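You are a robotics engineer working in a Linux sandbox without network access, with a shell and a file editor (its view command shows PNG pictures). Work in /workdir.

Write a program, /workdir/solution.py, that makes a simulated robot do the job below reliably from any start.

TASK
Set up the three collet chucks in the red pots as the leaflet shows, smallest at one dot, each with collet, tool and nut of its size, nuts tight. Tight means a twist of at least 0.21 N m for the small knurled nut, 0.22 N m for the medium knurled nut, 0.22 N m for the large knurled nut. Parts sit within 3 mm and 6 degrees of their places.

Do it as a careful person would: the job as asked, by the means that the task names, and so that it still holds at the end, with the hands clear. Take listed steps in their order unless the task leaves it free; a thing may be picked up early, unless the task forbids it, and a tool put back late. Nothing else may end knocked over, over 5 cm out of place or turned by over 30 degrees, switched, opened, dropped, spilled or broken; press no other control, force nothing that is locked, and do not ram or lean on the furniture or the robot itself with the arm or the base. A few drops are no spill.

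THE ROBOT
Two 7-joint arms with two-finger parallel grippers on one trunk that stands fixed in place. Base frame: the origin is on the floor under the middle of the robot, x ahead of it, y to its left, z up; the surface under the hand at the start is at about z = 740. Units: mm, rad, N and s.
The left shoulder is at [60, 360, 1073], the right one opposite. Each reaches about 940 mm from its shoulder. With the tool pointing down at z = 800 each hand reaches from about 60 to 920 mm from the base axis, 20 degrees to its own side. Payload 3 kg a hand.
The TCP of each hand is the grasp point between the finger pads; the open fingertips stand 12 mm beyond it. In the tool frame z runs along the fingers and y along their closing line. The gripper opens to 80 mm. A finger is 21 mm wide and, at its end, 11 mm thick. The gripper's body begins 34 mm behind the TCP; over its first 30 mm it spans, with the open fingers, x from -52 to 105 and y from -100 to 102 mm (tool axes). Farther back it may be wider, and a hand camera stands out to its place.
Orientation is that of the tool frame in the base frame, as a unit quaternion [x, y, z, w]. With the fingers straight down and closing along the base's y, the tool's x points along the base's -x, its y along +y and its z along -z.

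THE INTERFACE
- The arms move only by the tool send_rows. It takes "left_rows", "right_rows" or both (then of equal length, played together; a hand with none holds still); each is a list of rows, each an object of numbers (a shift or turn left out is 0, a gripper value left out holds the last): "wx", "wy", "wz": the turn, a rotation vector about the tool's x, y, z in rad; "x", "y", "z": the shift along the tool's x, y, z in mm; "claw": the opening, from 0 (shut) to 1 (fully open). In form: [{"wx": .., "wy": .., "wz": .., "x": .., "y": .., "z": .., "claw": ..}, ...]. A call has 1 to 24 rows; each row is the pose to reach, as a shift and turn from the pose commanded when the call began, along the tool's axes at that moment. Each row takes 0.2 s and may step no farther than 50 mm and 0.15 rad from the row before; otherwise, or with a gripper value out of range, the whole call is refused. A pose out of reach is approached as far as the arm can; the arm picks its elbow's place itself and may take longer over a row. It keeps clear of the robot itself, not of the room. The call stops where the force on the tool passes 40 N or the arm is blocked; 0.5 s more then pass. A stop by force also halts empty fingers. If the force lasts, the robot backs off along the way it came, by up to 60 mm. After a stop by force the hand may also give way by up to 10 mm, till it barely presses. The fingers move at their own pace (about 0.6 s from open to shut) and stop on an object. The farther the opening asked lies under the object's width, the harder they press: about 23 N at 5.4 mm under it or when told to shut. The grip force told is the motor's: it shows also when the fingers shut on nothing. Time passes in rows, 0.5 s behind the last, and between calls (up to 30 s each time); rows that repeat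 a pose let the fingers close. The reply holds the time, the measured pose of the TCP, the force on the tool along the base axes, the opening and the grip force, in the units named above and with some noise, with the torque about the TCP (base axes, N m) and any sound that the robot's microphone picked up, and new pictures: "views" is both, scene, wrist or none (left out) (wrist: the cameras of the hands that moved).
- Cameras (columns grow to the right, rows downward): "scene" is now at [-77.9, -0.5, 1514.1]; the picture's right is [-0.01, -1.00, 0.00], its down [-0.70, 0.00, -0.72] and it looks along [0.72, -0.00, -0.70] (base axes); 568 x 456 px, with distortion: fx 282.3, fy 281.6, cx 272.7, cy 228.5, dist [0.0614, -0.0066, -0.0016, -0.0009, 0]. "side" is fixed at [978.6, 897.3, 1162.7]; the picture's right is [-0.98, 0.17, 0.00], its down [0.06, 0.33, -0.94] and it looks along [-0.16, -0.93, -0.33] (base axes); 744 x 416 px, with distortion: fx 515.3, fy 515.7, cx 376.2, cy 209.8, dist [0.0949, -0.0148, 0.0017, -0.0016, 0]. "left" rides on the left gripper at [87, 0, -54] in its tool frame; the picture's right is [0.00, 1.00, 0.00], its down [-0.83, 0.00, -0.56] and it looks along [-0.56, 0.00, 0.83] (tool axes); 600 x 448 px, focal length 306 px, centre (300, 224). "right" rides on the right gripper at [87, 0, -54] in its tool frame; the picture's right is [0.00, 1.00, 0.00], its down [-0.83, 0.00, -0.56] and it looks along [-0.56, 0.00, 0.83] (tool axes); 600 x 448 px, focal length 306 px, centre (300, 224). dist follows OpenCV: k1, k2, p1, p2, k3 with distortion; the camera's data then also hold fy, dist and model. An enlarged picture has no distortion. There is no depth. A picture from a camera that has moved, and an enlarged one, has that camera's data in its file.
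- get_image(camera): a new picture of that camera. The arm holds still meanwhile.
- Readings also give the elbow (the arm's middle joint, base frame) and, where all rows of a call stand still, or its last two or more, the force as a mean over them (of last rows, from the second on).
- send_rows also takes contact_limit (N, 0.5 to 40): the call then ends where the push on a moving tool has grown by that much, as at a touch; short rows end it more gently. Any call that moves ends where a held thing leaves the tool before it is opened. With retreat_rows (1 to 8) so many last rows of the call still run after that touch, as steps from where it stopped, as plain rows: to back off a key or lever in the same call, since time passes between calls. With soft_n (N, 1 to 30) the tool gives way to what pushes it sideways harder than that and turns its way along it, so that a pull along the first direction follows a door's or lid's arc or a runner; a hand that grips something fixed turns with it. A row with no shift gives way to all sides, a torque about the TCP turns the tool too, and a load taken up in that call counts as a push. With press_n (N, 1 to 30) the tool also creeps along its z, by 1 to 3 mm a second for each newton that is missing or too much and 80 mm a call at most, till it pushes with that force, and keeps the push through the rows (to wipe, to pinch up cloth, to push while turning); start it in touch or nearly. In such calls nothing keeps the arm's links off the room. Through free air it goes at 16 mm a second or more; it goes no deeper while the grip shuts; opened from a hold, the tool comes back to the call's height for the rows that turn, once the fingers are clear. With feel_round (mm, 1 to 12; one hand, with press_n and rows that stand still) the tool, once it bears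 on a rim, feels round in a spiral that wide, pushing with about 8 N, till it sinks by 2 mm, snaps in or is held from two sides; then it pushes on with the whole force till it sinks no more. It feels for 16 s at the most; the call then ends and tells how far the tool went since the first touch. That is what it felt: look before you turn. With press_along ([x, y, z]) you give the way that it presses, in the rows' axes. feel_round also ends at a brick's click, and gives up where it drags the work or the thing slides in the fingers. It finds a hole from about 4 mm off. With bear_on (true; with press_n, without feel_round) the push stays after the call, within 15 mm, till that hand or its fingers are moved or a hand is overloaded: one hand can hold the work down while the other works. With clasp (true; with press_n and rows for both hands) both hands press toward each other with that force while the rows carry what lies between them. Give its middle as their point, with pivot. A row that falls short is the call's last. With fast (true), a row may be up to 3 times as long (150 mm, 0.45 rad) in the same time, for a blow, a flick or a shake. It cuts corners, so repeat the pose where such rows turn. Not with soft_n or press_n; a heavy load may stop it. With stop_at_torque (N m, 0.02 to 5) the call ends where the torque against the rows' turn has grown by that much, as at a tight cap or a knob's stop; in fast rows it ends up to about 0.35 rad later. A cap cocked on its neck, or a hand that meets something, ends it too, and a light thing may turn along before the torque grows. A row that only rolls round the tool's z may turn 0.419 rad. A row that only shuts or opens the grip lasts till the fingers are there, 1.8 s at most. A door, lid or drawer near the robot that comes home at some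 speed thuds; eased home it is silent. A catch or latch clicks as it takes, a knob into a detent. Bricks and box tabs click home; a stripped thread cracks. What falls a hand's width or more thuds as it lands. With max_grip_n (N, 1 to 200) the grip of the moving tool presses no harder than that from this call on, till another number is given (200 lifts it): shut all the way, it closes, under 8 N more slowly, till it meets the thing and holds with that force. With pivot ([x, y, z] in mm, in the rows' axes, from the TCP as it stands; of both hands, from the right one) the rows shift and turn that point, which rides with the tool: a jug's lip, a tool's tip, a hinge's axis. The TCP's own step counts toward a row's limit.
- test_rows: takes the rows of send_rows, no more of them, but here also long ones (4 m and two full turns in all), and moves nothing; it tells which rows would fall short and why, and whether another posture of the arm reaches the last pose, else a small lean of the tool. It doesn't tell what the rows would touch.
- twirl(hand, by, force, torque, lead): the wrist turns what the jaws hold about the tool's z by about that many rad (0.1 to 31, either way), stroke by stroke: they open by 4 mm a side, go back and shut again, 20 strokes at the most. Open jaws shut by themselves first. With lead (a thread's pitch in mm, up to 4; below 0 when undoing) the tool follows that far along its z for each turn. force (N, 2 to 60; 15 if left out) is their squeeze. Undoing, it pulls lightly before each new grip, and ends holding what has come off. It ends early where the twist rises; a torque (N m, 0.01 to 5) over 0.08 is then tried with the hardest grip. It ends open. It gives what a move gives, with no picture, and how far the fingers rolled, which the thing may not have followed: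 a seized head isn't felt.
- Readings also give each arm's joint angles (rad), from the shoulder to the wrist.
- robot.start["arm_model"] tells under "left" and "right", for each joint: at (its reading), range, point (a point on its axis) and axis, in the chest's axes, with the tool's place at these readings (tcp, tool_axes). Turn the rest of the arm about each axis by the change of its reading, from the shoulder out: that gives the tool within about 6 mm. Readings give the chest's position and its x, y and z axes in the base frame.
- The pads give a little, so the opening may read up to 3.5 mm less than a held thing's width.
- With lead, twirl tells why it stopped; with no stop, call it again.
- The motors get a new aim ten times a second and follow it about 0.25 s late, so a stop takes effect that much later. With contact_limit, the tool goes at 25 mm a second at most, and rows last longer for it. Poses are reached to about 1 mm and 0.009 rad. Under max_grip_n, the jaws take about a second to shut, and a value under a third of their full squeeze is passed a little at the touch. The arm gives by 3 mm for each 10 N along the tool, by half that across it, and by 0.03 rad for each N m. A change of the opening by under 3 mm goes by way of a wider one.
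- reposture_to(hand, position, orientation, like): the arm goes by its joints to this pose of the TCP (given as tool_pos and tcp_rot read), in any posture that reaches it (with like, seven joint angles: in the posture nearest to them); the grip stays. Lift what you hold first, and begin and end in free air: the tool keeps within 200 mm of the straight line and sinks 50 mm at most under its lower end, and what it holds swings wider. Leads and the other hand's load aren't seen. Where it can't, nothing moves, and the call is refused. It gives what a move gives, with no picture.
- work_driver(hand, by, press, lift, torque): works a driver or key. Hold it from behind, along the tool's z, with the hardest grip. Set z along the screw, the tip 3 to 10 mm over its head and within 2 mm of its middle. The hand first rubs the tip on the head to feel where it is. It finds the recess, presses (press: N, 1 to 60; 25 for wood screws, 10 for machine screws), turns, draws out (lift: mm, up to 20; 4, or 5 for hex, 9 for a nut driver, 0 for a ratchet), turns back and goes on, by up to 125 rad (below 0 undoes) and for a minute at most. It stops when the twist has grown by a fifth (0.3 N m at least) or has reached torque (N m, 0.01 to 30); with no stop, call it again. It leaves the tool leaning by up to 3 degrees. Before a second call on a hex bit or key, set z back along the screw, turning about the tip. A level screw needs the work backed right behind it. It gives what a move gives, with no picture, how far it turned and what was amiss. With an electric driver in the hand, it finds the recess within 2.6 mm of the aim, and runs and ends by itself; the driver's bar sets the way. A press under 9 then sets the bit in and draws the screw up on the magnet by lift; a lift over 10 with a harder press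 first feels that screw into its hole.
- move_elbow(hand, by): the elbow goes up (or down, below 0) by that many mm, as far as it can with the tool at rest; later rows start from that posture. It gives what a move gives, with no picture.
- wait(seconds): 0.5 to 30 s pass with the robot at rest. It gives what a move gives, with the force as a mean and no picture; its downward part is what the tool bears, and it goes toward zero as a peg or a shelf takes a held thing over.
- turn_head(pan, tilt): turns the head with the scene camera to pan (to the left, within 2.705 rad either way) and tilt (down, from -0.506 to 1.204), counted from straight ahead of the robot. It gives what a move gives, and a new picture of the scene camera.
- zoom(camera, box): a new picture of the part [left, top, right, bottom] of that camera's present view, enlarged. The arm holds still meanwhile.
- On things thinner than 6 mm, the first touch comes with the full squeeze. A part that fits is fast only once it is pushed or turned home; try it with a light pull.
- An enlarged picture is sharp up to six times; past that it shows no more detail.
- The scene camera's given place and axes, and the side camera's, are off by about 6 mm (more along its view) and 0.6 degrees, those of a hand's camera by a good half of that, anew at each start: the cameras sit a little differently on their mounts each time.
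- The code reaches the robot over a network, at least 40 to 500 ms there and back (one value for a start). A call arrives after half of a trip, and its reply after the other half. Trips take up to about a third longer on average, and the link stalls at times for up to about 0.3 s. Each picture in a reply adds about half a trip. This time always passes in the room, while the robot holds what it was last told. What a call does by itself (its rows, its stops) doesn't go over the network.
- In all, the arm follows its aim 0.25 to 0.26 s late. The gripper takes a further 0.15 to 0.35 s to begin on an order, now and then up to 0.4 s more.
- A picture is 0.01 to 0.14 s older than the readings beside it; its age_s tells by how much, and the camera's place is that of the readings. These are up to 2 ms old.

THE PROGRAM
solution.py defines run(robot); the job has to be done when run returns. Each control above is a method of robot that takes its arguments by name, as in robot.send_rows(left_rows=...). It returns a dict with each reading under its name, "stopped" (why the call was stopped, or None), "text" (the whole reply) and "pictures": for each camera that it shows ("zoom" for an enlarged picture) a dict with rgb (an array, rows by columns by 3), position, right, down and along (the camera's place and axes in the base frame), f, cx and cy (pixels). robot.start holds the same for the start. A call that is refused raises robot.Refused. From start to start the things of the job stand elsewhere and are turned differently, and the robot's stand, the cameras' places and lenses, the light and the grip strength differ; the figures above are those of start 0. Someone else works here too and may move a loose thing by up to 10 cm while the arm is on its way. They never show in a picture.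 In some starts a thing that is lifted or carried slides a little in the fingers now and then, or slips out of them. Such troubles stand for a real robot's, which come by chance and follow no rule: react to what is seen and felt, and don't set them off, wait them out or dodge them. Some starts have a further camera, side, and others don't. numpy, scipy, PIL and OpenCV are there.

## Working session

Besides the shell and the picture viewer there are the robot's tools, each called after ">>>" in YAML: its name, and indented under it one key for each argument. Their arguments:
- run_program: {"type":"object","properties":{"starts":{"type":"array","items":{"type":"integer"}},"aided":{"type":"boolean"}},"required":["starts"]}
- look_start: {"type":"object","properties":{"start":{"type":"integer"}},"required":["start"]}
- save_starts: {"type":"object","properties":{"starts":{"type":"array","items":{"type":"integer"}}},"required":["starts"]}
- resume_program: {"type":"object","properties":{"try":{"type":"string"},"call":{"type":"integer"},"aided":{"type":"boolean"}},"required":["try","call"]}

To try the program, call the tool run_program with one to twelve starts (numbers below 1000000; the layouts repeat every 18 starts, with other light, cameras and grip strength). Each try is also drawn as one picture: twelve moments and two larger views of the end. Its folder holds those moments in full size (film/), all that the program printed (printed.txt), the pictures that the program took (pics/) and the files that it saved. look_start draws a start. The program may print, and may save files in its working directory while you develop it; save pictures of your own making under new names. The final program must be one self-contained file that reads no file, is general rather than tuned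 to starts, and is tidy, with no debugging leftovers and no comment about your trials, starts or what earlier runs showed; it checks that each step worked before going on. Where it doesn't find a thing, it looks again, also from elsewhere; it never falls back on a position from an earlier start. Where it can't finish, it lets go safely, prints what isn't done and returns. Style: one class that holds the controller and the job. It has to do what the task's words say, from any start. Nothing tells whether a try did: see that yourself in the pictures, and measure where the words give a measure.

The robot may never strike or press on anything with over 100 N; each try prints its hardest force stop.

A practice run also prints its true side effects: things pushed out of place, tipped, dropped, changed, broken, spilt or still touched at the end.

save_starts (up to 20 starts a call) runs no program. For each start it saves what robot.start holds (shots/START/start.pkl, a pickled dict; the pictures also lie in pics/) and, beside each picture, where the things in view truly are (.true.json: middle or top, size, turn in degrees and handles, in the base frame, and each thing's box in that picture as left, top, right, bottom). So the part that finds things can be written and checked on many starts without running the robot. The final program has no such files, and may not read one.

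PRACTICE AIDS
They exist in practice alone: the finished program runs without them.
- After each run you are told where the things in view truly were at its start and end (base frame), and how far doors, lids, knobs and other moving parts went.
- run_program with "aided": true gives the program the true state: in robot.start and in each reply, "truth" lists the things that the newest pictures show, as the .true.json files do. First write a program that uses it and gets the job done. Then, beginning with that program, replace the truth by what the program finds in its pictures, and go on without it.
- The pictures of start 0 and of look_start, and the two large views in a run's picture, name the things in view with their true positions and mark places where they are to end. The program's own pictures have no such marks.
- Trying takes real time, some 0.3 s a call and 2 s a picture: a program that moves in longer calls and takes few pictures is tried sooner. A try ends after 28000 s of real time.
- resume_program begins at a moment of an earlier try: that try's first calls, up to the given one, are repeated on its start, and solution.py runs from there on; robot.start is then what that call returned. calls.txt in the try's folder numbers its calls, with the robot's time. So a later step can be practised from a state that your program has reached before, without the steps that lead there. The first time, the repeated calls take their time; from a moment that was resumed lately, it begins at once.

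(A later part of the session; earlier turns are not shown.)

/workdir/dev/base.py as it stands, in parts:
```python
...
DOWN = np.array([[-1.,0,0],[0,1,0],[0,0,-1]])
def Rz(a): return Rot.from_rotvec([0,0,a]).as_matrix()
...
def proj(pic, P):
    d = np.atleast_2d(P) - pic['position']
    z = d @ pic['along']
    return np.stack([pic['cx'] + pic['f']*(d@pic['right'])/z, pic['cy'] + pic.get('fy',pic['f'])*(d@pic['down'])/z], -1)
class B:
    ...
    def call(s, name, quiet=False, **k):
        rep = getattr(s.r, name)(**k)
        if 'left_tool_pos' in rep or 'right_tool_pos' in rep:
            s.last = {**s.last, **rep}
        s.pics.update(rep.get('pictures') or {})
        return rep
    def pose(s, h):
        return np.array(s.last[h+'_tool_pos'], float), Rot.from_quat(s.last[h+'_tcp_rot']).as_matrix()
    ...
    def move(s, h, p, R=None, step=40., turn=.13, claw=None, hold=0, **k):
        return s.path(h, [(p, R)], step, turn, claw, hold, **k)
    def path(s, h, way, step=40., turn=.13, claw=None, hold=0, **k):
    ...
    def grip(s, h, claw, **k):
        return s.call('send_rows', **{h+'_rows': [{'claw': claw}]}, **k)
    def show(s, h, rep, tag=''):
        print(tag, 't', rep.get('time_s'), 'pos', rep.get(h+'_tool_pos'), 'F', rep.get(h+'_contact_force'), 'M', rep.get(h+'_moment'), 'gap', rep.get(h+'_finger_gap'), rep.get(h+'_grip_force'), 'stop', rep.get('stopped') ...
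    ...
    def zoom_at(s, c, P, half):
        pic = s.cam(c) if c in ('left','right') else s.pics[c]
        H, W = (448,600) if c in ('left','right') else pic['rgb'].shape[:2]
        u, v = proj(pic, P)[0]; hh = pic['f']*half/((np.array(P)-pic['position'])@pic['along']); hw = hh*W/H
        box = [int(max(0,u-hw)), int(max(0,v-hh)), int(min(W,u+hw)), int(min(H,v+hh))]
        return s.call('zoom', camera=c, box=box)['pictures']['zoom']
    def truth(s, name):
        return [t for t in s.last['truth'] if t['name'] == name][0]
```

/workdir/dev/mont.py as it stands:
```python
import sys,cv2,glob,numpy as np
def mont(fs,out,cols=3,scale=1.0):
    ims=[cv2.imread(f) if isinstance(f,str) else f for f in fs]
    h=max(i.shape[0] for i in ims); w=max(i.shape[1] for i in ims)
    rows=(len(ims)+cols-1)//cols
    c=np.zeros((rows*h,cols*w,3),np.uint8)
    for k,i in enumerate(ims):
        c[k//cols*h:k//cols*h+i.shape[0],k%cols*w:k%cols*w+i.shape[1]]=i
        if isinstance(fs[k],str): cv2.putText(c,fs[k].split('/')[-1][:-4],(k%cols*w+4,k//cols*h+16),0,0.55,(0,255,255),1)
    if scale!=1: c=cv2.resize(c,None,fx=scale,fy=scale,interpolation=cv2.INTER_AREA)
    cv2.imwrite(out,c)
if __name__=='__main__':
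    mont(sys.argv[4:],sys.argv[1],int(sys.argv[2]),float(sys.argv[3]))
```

View /workdir/tmp/a.png

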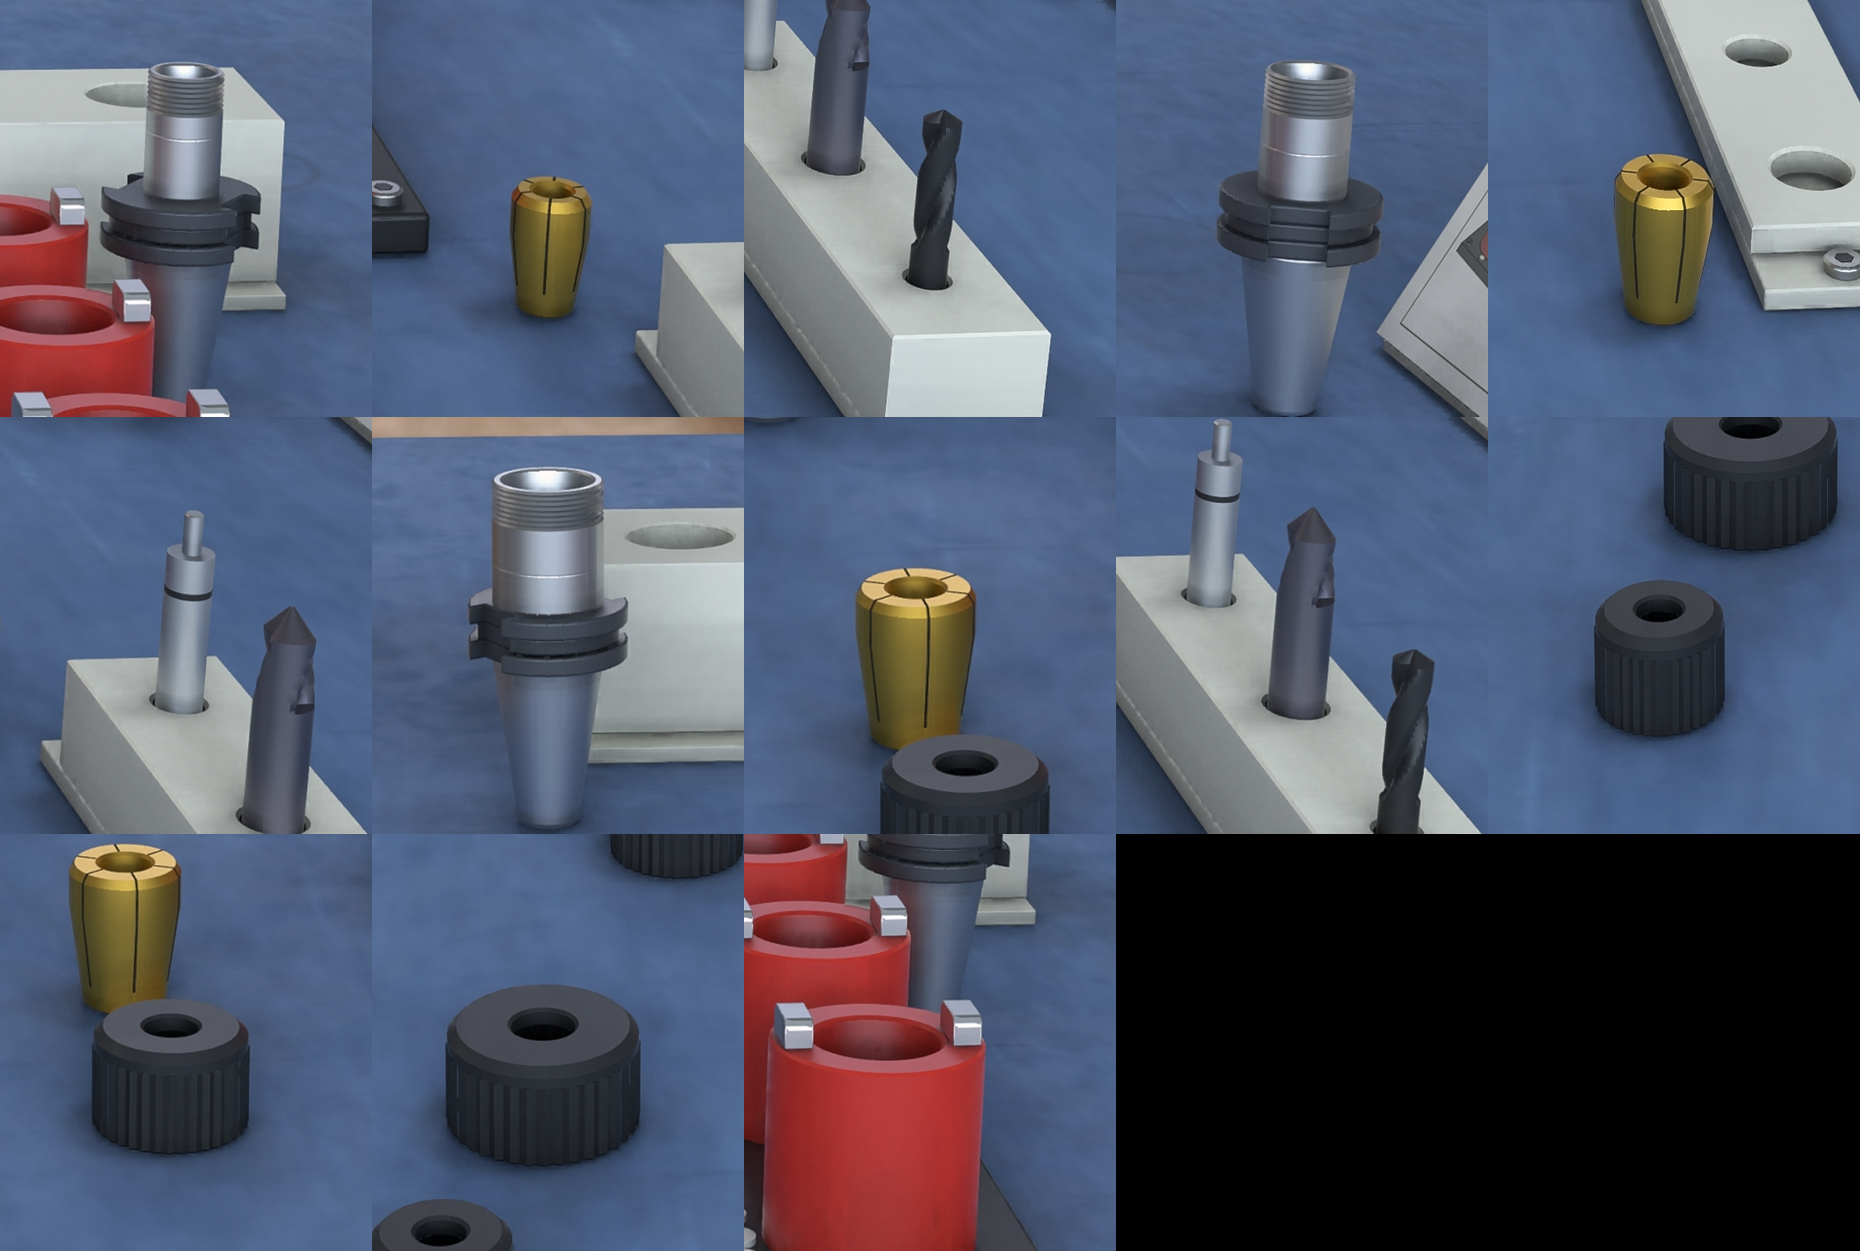

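View /workdir/tmp/b.png

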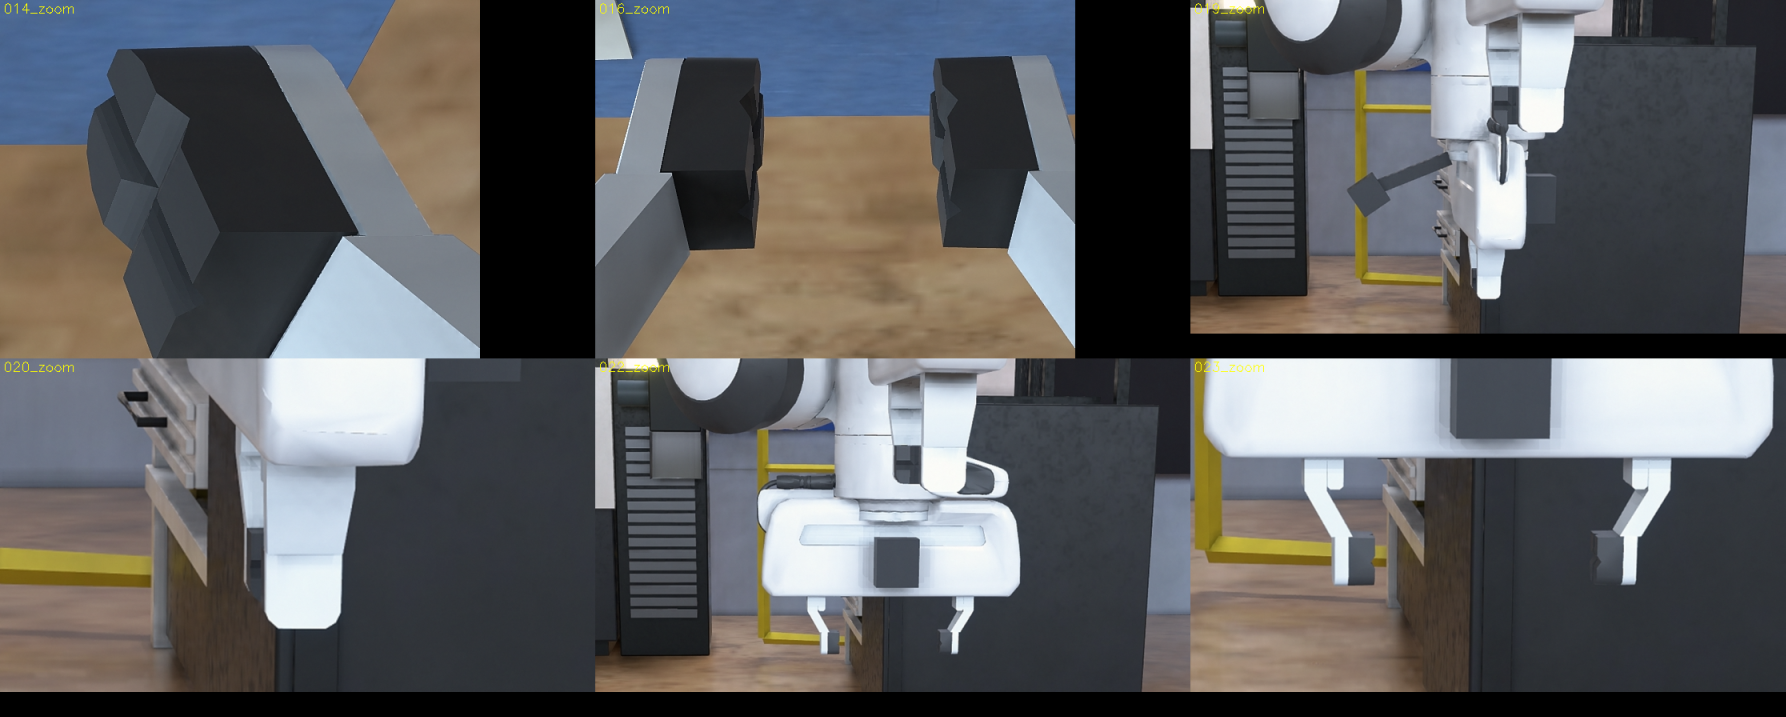

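```bash
cd /workdir; cat > dev/rect.py <<'EOF'
import cv2,json,numpy as np,sys
sys.path.insert(0,'/workdir/dev')
from base import proj
def load(f):
    p=json.load(open(f[:-4]+'.json')); p={k:(np.array(v) if isinstance(v,list) else v) for k,v in p.items()}
    p['rgb']=cv2.imread(f)[...,::-1].copy(); return p
def rect(p,O,U,V,ur,vr,s=6,grid=5):
    u=np.arange(ur[0],ur[1],1/s); v=np.arange(vr[1],vr[0],-1/s)
    P=np.array(O)+u[None,:,None]*np.array(U)+v[:,None,None]*np.array(V)
    q=proj(p,P.reshape(-1,3)).reshape(len(v),len(u),2).astype(np.float32)-0.5
    im=cv2.remap(np.ascontiguousarray(p['rgb'][...,::-1]),q[...,0],q[...,1],cv2.INTER_CUBIC)
    if grid:
        for a in range(int(np.ceil(ur[0]/grid))*grid,int(ur[1]),grid):
            for b in range(int(np.ceil(vr[0]/grid))*grid,int(vr[1]),grid):
                cv2.circle(im,(int((a-ur[0])*s),int((vr[1]-b)*s)),1,(0,255,255) if a%(2*grid)==0 and b%(2*grid)==0 else (0,160,0),-1)
        for a in range(int(np.ceil(ur[0]/grid/2))*grid*2,int(ur[1]),grid*2): cv2.putText(im,str(a),(int((a-ur[0])*s)-8,12),0,.4,(255,255,255),1)
        for b in range(int(np.ceil(vr[0]/grid/2))*grid*2,int(vr[1]),grid*2): cv2.putText(im,str(b),(0,int((vr[1]-b)*s)+4),0,.4,(255,255,255),1)
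    return im
EOF
cat > dev/e2.py <<'EOF'
def look(b,h,P,d,elev,az,half):
    # camera at distance d from P
    a = -np.array([np.cos(elev)*np.cos(az), np.cos(elev)*np.sin(az), np.sin(elev)])
    right = np.array([np.sin(az), -np.cos(az), 0.]); down = np.cross(a, right)
    C = np.stack([right, down, a], 1); Ct = np.array([[0,1,0],[-.8277,0,-.5612],[-.5612,0,.8277]]).T
    R = Rot.from_matrix(C@Ct.T).as_matrix(); p = np.array(P)-a*d-R@[87,0,-54]
    r = b.move(h, p, R); b.show(h, r)
    return b.zoom_at(h, P, half)
def run(robot):
    b = B(robot)
    T = {t['name']: t for t in robot.start['truth']}
    top = np.pi/2
    look(b,'left',[480,98,820],220,top,np.pi,40)
    look(b,'left',[678,59,820],220,top,np.pi,40)
    look(b,'left',[620,-20,800],250,top,np.pi,45)
    look(b,'left',[620,-100,760],280,top,np.pi,105)
    look(b,'left',[620,200,760],280,top,np.pi,145)
    b.move('left',[500,400,1050],DOWN)
    look(b,'right',[620,-180,800],250,top,np.pi,45)
    look(b,'right',[650,-330,760],250,top,np.pi,105)
    look(b,'right',[508,-192,760],200,top,np.pi,30)
    look(b,'right',[444,-410,760],200,top,np.pi,30)
    look(b,'right',[467,-327,760],200,top,np.pi,30)
    look(b,'right',[503,-123,770],200,top,np.pi,30)
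    look(b,'right',[559,-421,770],200,top,np.pi,30)
    look(b,'right',[680,-213,770],200,top,np.pi,30)
    print(' '*2000)
EOF
cat dev/base.py dev/e2.py > solution.py
python3 - <<'EOF'
import sys,glob; sys.path.insert(0,'dev')
from rect import *
fs=sorted(glob.glob('runs/003_start2/pics/*zoom.png'))
C=[(678,59),(680,-213),(710,-386),(797,-6),(559,-421),(710,-274),(480,98),(503,-123),(710,-330),(444,-410),(508,-192),(467,-327),(620,-180)]
def R(i,ur,vr,s):
    p=load(fs[i]); O=np.array([*C[i],740.]); d=O-p['position']; U=np.array([d[1],-d[0],0]); U/=np.linalg.norm(U)
    print(i,'elev',np.degrees(np.arctan2(-d[2],np.hypot(*d[:2]))))
    return rect(p,O,U,[0,0,1],ur,vr,s)
cv2.imwrite('tmp/a.png',np.hstack([R(i,(-32,42),(-15,115),7) for i in (0,3,6)]))
cv2.imwrite('tmp/b.png',np.vstack([np.hstack([R(i,(-20,30),(-15,40),9) for i in (1,4,7)]),np.hstack([R(i,(-20,30),(15,85),9) for i in (2,5,8)])]))
EOF
```

```text
0 elev 18.706976493330863
3 elev 19.17958937387465
6 elev 18.506814285699818
1 elev 24.123471357744208
4 elev 32.08083647099971
7 elev 22.746900862414563
2 elev 28.817050434153547
5 elev 25.44467639821203
8 elev 27.04449140290881
```

>>> run_program:
  starts: [2]
  aided: true

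```text
start 2: the program ran to its end; ended at 28 s after 27 calls; force stops 0; side effects: none; picture: runs/004_start2/film.png
truly, at the start (base frame, mm): small collet chuck middle [678.0, 59.0, 791.0], turned -129.0 degrees; small gold collet middle [680.0, -213.0, 754.0], turned -170.0 degrees; black twist drill middle [710.0, -386.0, 778.0], turned -90.0 degrees; medium collet chuck middle [797.0, -6.0, 791.0], turned 160.0 degrees; medium gold collet middle [559.0, -421.0, 756.0], turned -137.0 degrees; silver edge finder middle [710.0, -274.0, 780.0], turned -50.0 degrees; large collet chuck middle [480.0, 98.0, 791.0], turned -58.0 degrees; large gold collet middle [503.0, -123.0, 757.0], turned 98.0 degrees; grey spot drill middle [710.0, -330.0, 781.0], turned -10.0 degrees; small knurled nut middle [444.0, -410.0, 751.0], turned 76.0 degrees; medium knurled nut middle [508.0, -192.0, 751.0], turned -56.0 degrees; large knurled nut middle [467.0, -327.0, 751.0], turned -162.0 degrees
truly, at the end (base frame, mm): small collet chuck middle [678.0, 59.0, 791.0], turned -129.0 degrees; small gold collet middle [680.0, -213.0, 754.0], turned -170.0 degrees; black twist drill middle [710.0, -386.0, 778.0], turned -90.0 degrees; medium collet chuck middle [797.0, -6.0, 791.0], turned 160.0 degrees; medium gold collet middle [559.0, -421.0, 756.0], turned -137.0 degrees; silver edge finder middle [710.0, -274.0, 780.0], turned -50.0 degrees; large collet chuck middle [480.0, 98.0, 791.0], turned -58.0 degrees; large gold collet middle [503.0, -123.0, 757.0], turned 98.0 degrees; grey spot drill middle [710.0, -330.0, 781.0], turned -10.0 degrees; small knurled nut middle [444.0, -410.0, 751.0], turned 76.0 degrees; medium knurled nut middle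 [508.0, -192.0, 751.0], turned -56.0 degrees; large knurled nut middle [467.0, -327.0, 751.0], turned -162.0 degrees; leaflet middle [947.0, -163.0, 873.0], turned -88.0 degrees
p None
 t 18.5 pos [486.0, -409.1, 866.8] F [-0.2, -0.4, -0.1] M [-0.02, -0.01, 0.03] gap 80.0 0.0 stop None
 t 19.9 pos [508.7, -326.9, 867.1] F [-0.5, 0.4, 0.3] M [0.0, 0.02, 0.0] gap 80.0 0.1 stop None
 t 21.8 pos [545.8, -121.1, 875.2] F [-0.1, 0.2, -0.4] M [0.0, 0.02, -0.01] gap 80.0 0.0 stop None
 t 24.9 pos [599.6, -420.6, 877.3] F [1.4, -0.4, -0.3] M [0.01, 0.0, 0.01] gap 80.0 0.1 stop None
 t 28.2 pos [721.5, -215.8, 875.6] F [-0.6, 0.2, 0.3] M [-0.03, 0.0, 0.0] gap 80.0 0.1 stop None
```

View /workdir/tmp/a.png

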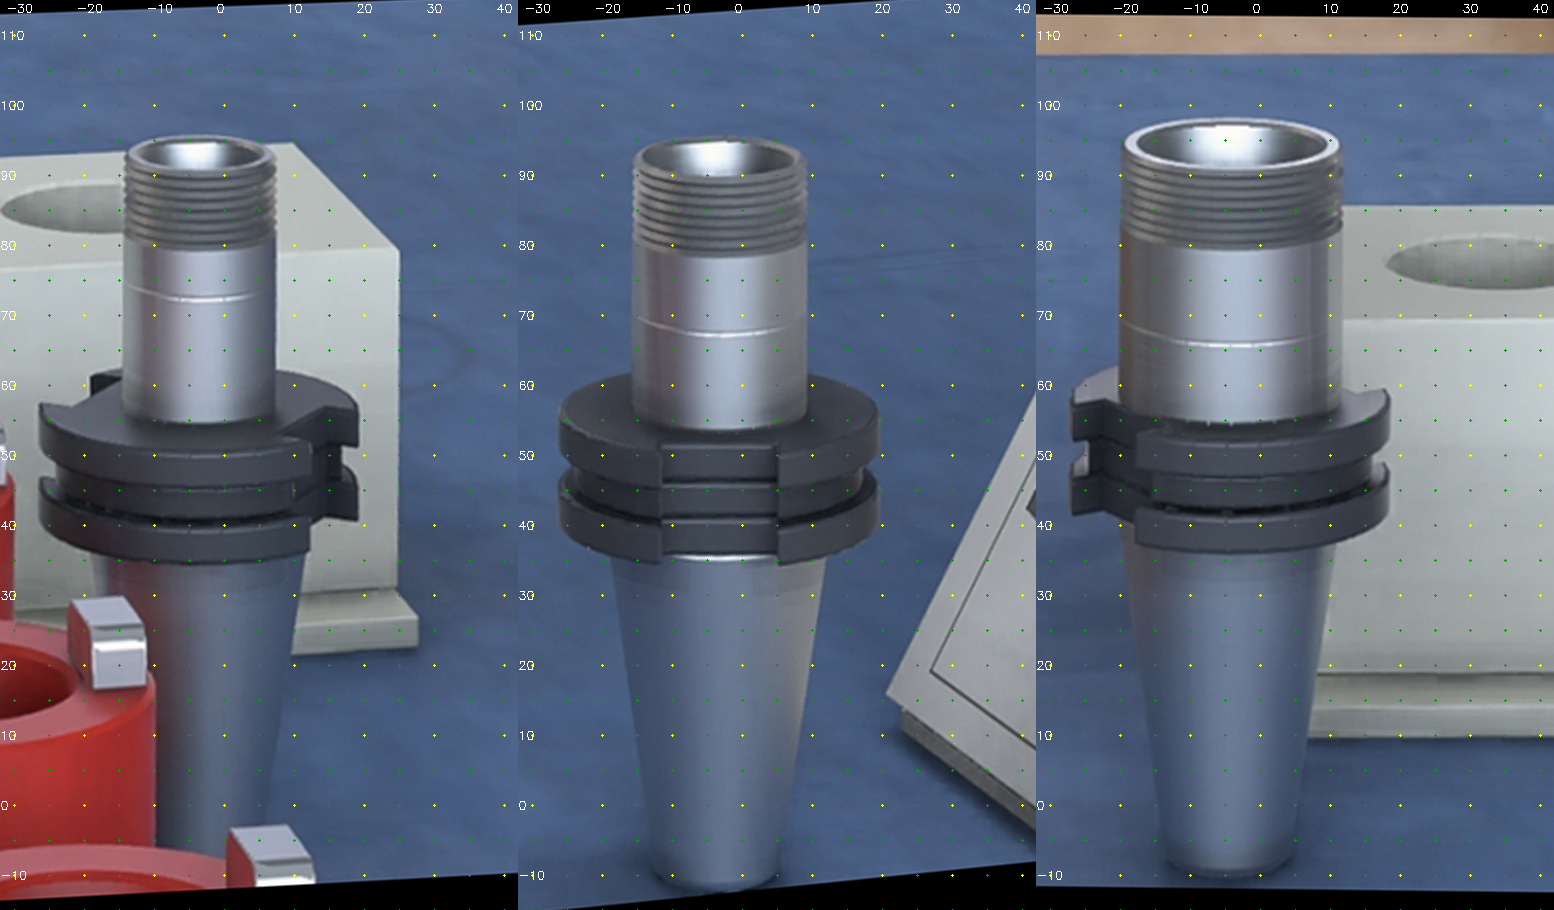

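View /workdir/tmp/b.png

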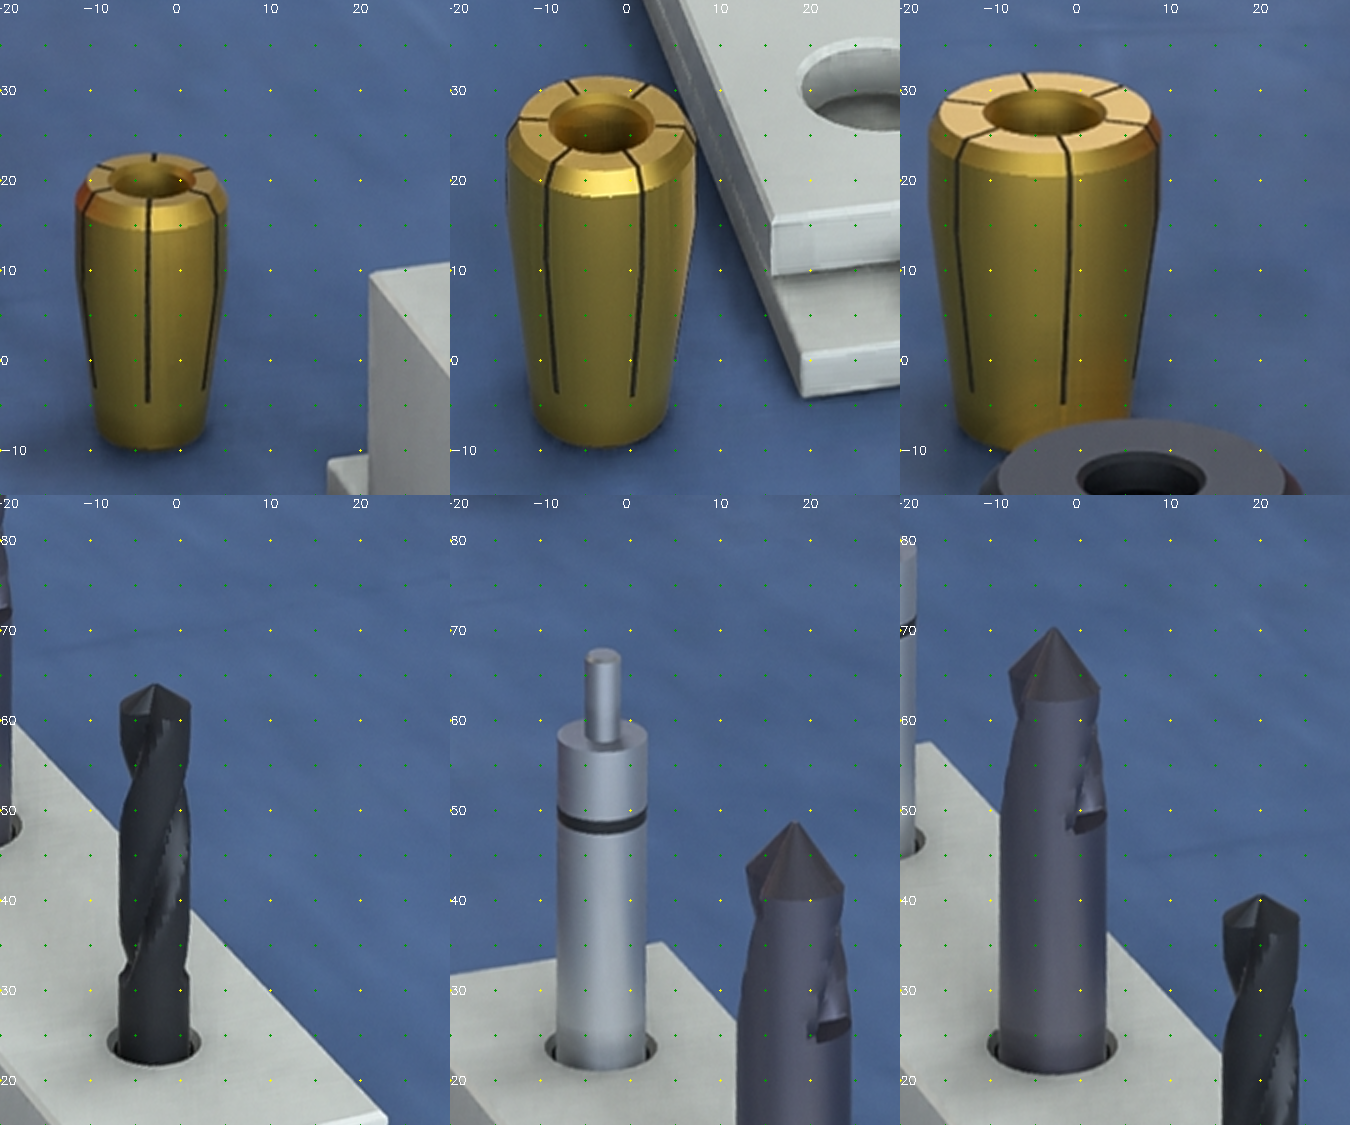

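```bash
cd /workdir; python3 - <<'EOF'
import sys,glob; sys.path.insert(0,'dev')
from rect import *
from mont import mont
fs=sorted(glob.glob('runs/004_start2/pics/*zoom.png'))
def R(i,O,h,s,hv=None,g=5):
    return rect(load(fs[i]),O,[0,1,0],[-1,0,0],(-h,h),(-(hv or h),hv or h),s,g)
a=[R(0,[480,98,806],35,6),R(1,[678,59,806],35,6),R(2,[620,-20,800],35,6),R(5,[620,-180,800],35,6)]
b=[R(7,[508,-192,762.5],28,7.5),R(8,[444,-410,762.5],28,7.5),R(10,[503,-123,774],21,10),R(12,[680,-213,767.5],21,10)]
mont(a+b,'tmp/a.png',4)
mont([R(3,[620,-100,748],140,3,105,10),R(4,[620,200,795],140,3,140,10),R(6,[650,-330,770],140,3,105,10),cv2.imread(fs[6])],'tmp/b.png',2,0.9)
EOF
```

```text
(no output)
```

View /workdir/tmp/a.png

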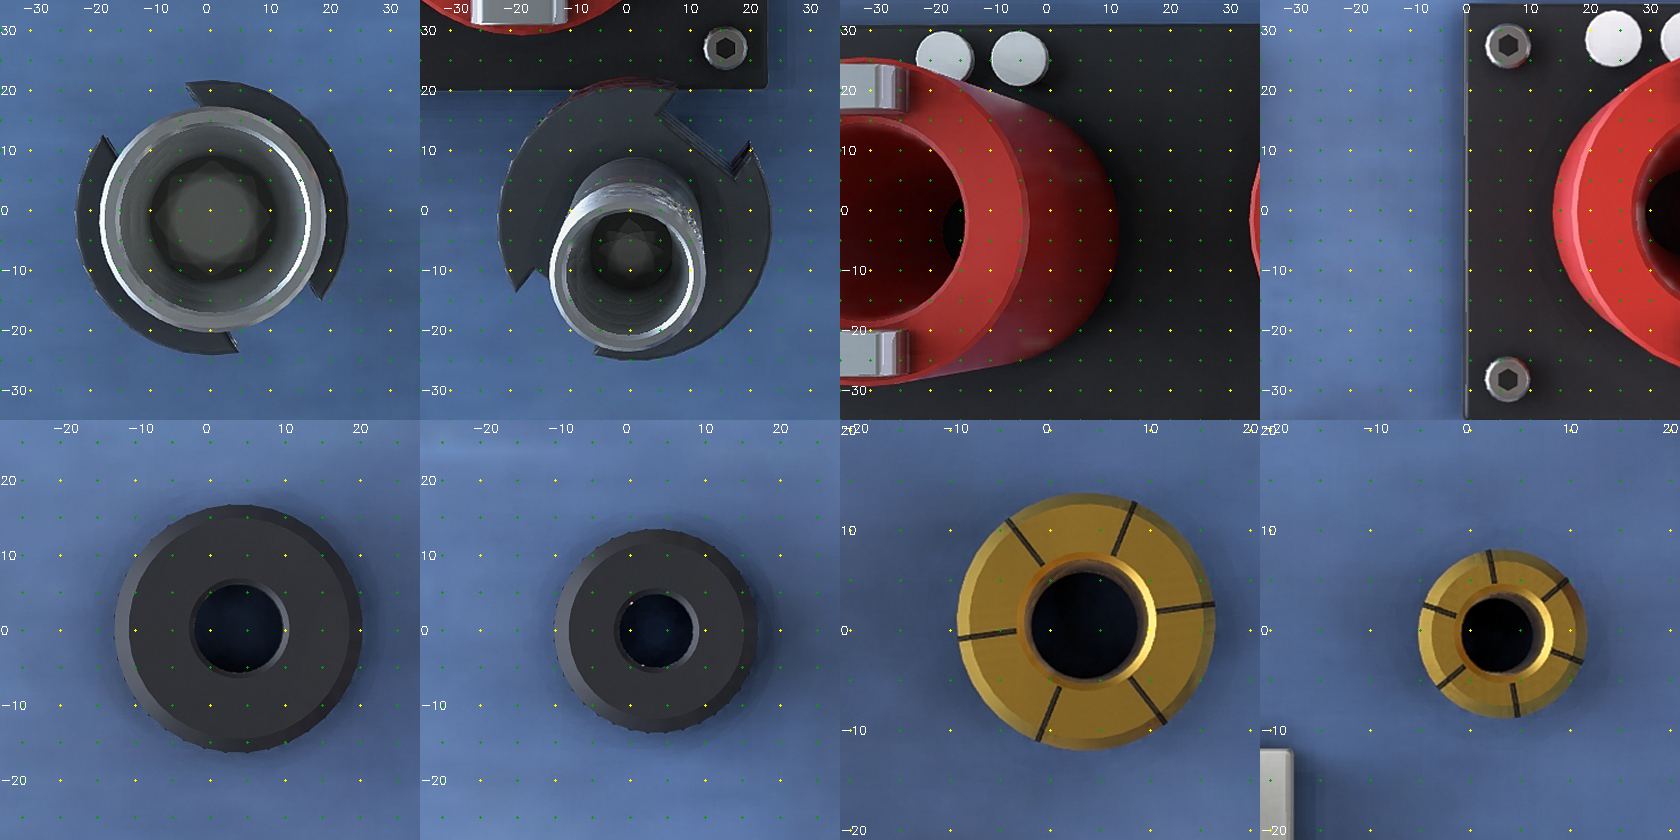

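View /workdir/tmp/b.png

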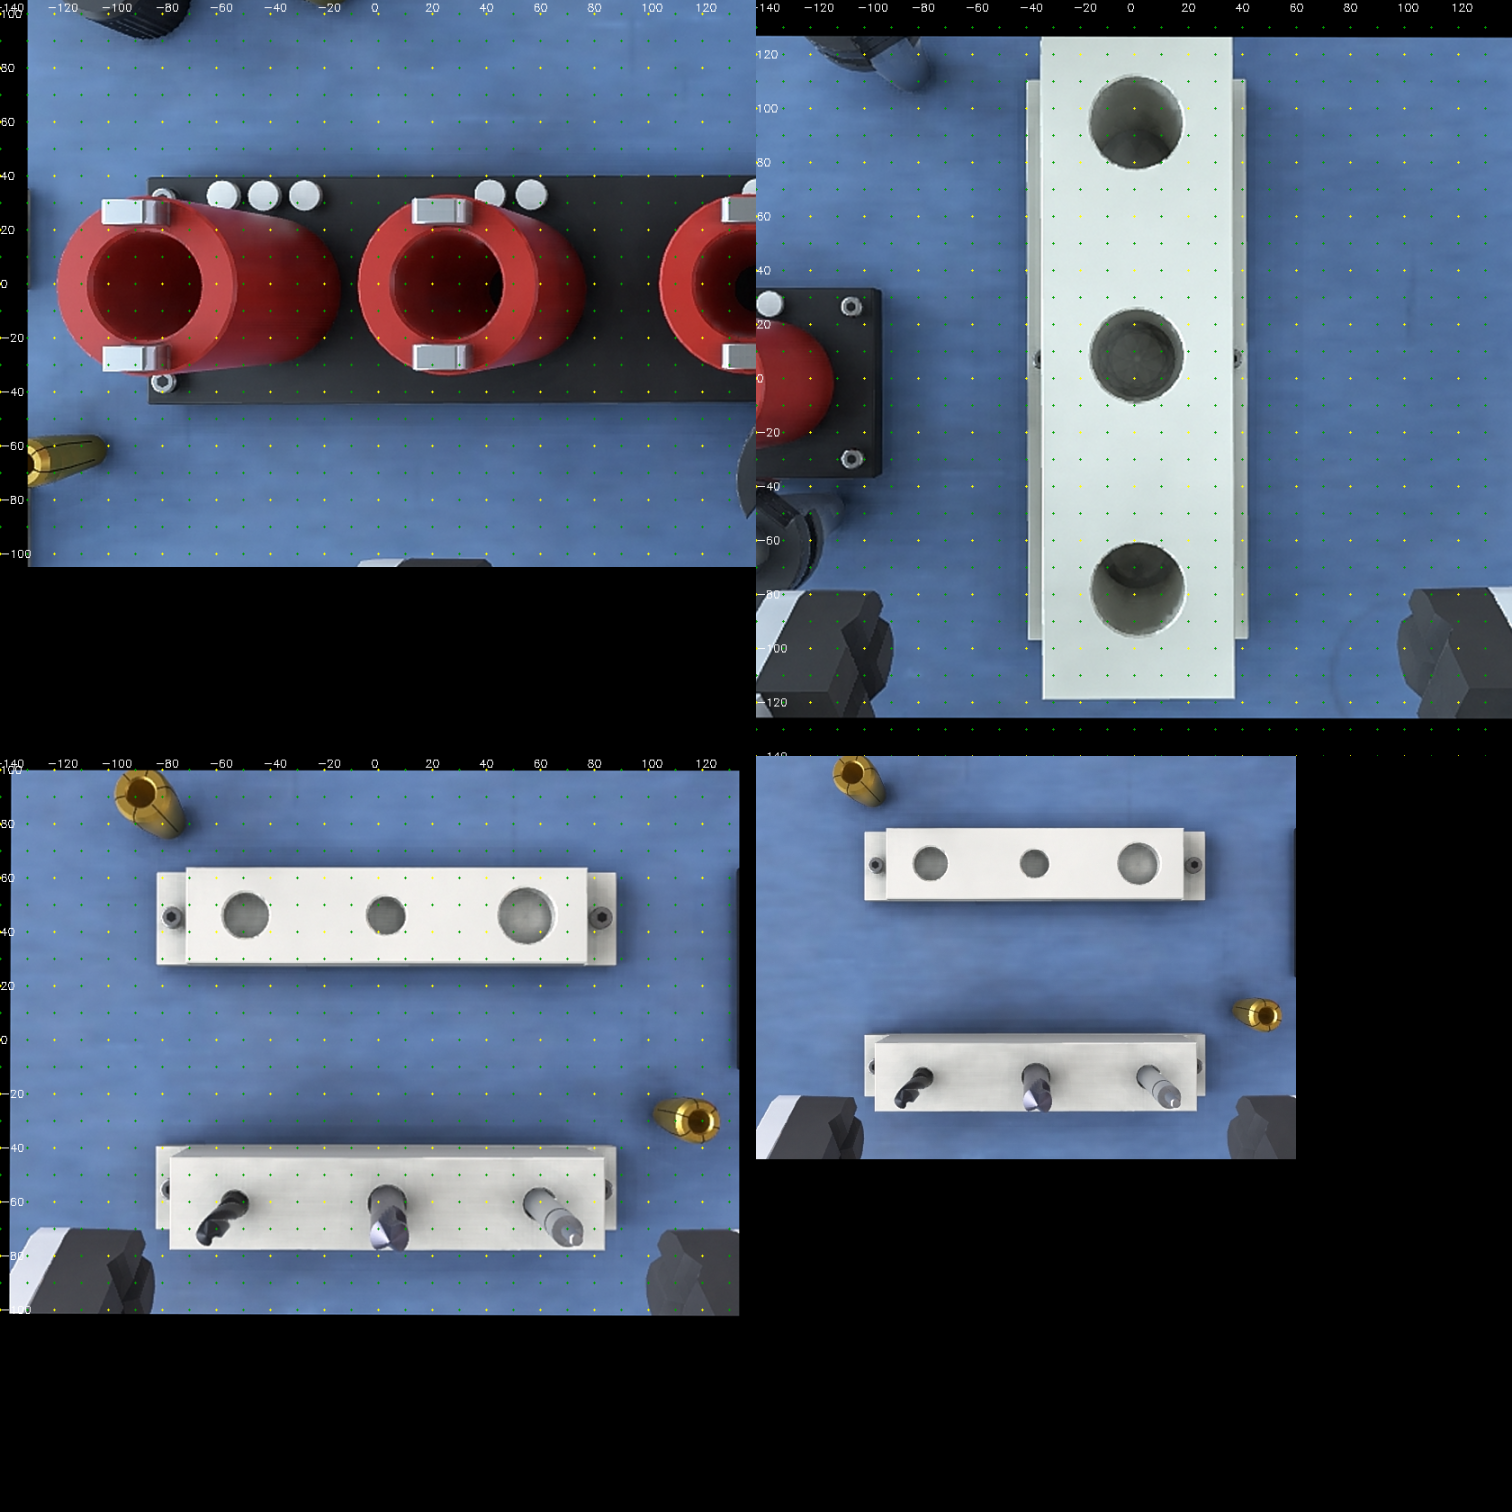

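```bash
cd /workdir
cat > dev/e3.py <<'EOF'
def side(b, P, half=70): b.zoom_at('side', P, half)
def fine(b,h,p,R=None):
    r=b.move(h,p,R)
    for i in range(2): r=b.move(h,p,R)
    return r
def tr(b,n):
    b.call('get_image',camera='side'); t=b.truth(n); print('   TRUE',n,t['centre'],t['yaw'],t['tilt'],t['foot_top_z'])
def carry(b,h,name,zg,pot,zs,psi0,dpsi,w,press=6):
    t=b.truth(name); x,y=t['centre'][:2]; R0=Rz(psi0)@DOWN; R1=Rz(psi0+dpsi)@DOWN
    p=b.pose(h)[0]
    b.path(h,[([p[0],p[1],max(p[2],980)],None),([x,y,980],R0),([x,y,zg+50],R0)],claw=(w+20)/80)
    r=fine(b,h,[x,y,zg],R0); b.show(h,r,'at '+name)
    r=b.grip(h,0); b.show(h,r,'grip'); 
    r=b.move(h,[x,y,zg+15],R0,step=5,hold=3); b.show(h,r,'lift'); print(r.get(h+'_mean force'))
    b.path(h,[([x,y,1000],R0),([*pot,1000],R1)],views='wrist'); b.zoom_at(h,b.pose(h)[0]-[0,0,20],45)
    r=fine(b,h,[*pot,zs],R1); b.show(h,r,'over'); tr(b,name)
    r=b.move(h,[*pot,zs-70],R1,step=4,contact_limit=press); b.show(h,r,'down'); tr(b,name)
    side(b,[*pot,850])
    r=b.grip(h,(w+20)/80); b.show(h,r,'open')
    b.move(h,[*pot,980],R1); tr(b,name)
def run(robot):
    b = B(robot)
    pots=[(620,40),(620,-50),(620,-140)]
    b.move('right',[400,-500,1050],DOWN)
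    carry(b,'left','small collet chuck',826,pots[0],895,0,np.radians(39),22)
    carry(b,'left','large collet chuck',826,pots[2],895,0,np.radians(-32),32)
    b.move('left',[450,400,1050],DOWN)
    for k,s,h,w in ((0,'small',27.5,17),(2,'large',34,26)):
        carry(b,'right',s+' gold collet',740+h+3,pots[k],905,0,0,w,3)
    carry(b,'right','black twist drill',803,pots[0],935,0,0,8,3)
    carry(b,'right','grey spot drill',803,pots[2],935,0,0,12,3)
    print(' '*2000)
EOF
cat dev/base.py dev/e3.py > solution.py
```

```text
(no output)
```

>>> run_program:
  starts: [2]
  aided: true

```text
start 2: the program ran to its end; ended at 135 s after 110 calls; force stops 1, the hardest at 48 N; side effects: none; picture: runs/005_start2/film.png
truly, at the start (base frame, mm): small collet chuck middle [678.0, 59.0, 791.0], turned -129.0 degrees; small gold collet middle [680.0, -213.0, 754.0], turned -170.0 degrees; black twist drill middle [710.0, -386.0, 778.0], turned -90.0 degrees; medium collet chuck middle [797.0, -6.0, 791.0], turned 160.0 degrees; medium gold collet middle [559.0, -421.0, 756.0], turned -137.0 degrees; silver edge finder middle [710.0, -274.0, 780.0], turned -50.0 degrees; large collet chuck middle [480.0, 98.0, 791.0], turned -58.0 degrees; large gold collet middle [503.0, -123.0, 757.0], turned 98.0 degrees; grey spot drill middle [710.0, -330.0, 781.0], turned -10.0 degrees; small knurled nut middle [444.0, -410.0, 751.0], turned 76.0 degrees; medium knurled nut middle [508.0, -192.0, 751.0], turned -56.0 degrees; large knurled nut middle [467.0, -327.0, 751.0], turned -162.0 degrees
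truly, at the end (base frame, mm): small collet chuck middle [621.0, 40.0, 805.0], turned -90.0 degrees; small gold collet middle [681.0, -222.0, 754.0], turned -167.0 degrees; black twist drill middle [618.0, 40.0, 871.0], turned -90.0 degrees; medium collet chuck middle [797.0, -6.0, 791.0], turned 160.0 degrees; medium gold collet middle [559.0, -421.0, 756.0], turned -137.0 degrees; silver edge finder middle [710.0, -274.0, 780.0], turned -50.0 degrees; large collet chuck middle [620.0, -140.0, 805.0], turned -90.0 degrees; large gold collet middle [507.0, -73.0, 757.0], turned -106.0 degrees; grey spot drill middle [621.0, -141.0, 868.0], turned -10.0 degrees; small knurled nut middle [444.0, -410.0, 751.0], turned 76.0 degrees; medium knurled nut middle [508.0, -192.0, 751.0], turned -56.0 degrees; large knurled nut middle [467.0, -327.0, 751.0], turned -162.0 degrees; leaflet middle [947.0, -163.0, 873.0], turned -88.0 degrees
 132.6 pos [621.1, -141.0, 889.5] F [-0.8, -0.2, 1.0] M [0.0, 0.0, -0.02] gap 11.3 36.7 stop stopped in row 14 (right hand): the force on the tool changed by as much as was asked; the commanded pose now lies on the row's line, as far along as the tool got
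   TRUE grey spot drill [621.0, -141.0, 868.0] -10.0 1 [832.0, 904.0]
open t 134.0 pos [621.1, -141.0, 889.4] F [0.3, -0.1, 0.2] M [0.01, 0.02, 0.01] gap 32.0 0.1 stop None
   TRUE grey spot drill [621.0, -141.0, 868.0] -10.0 0 [832.0, 904.0]
```

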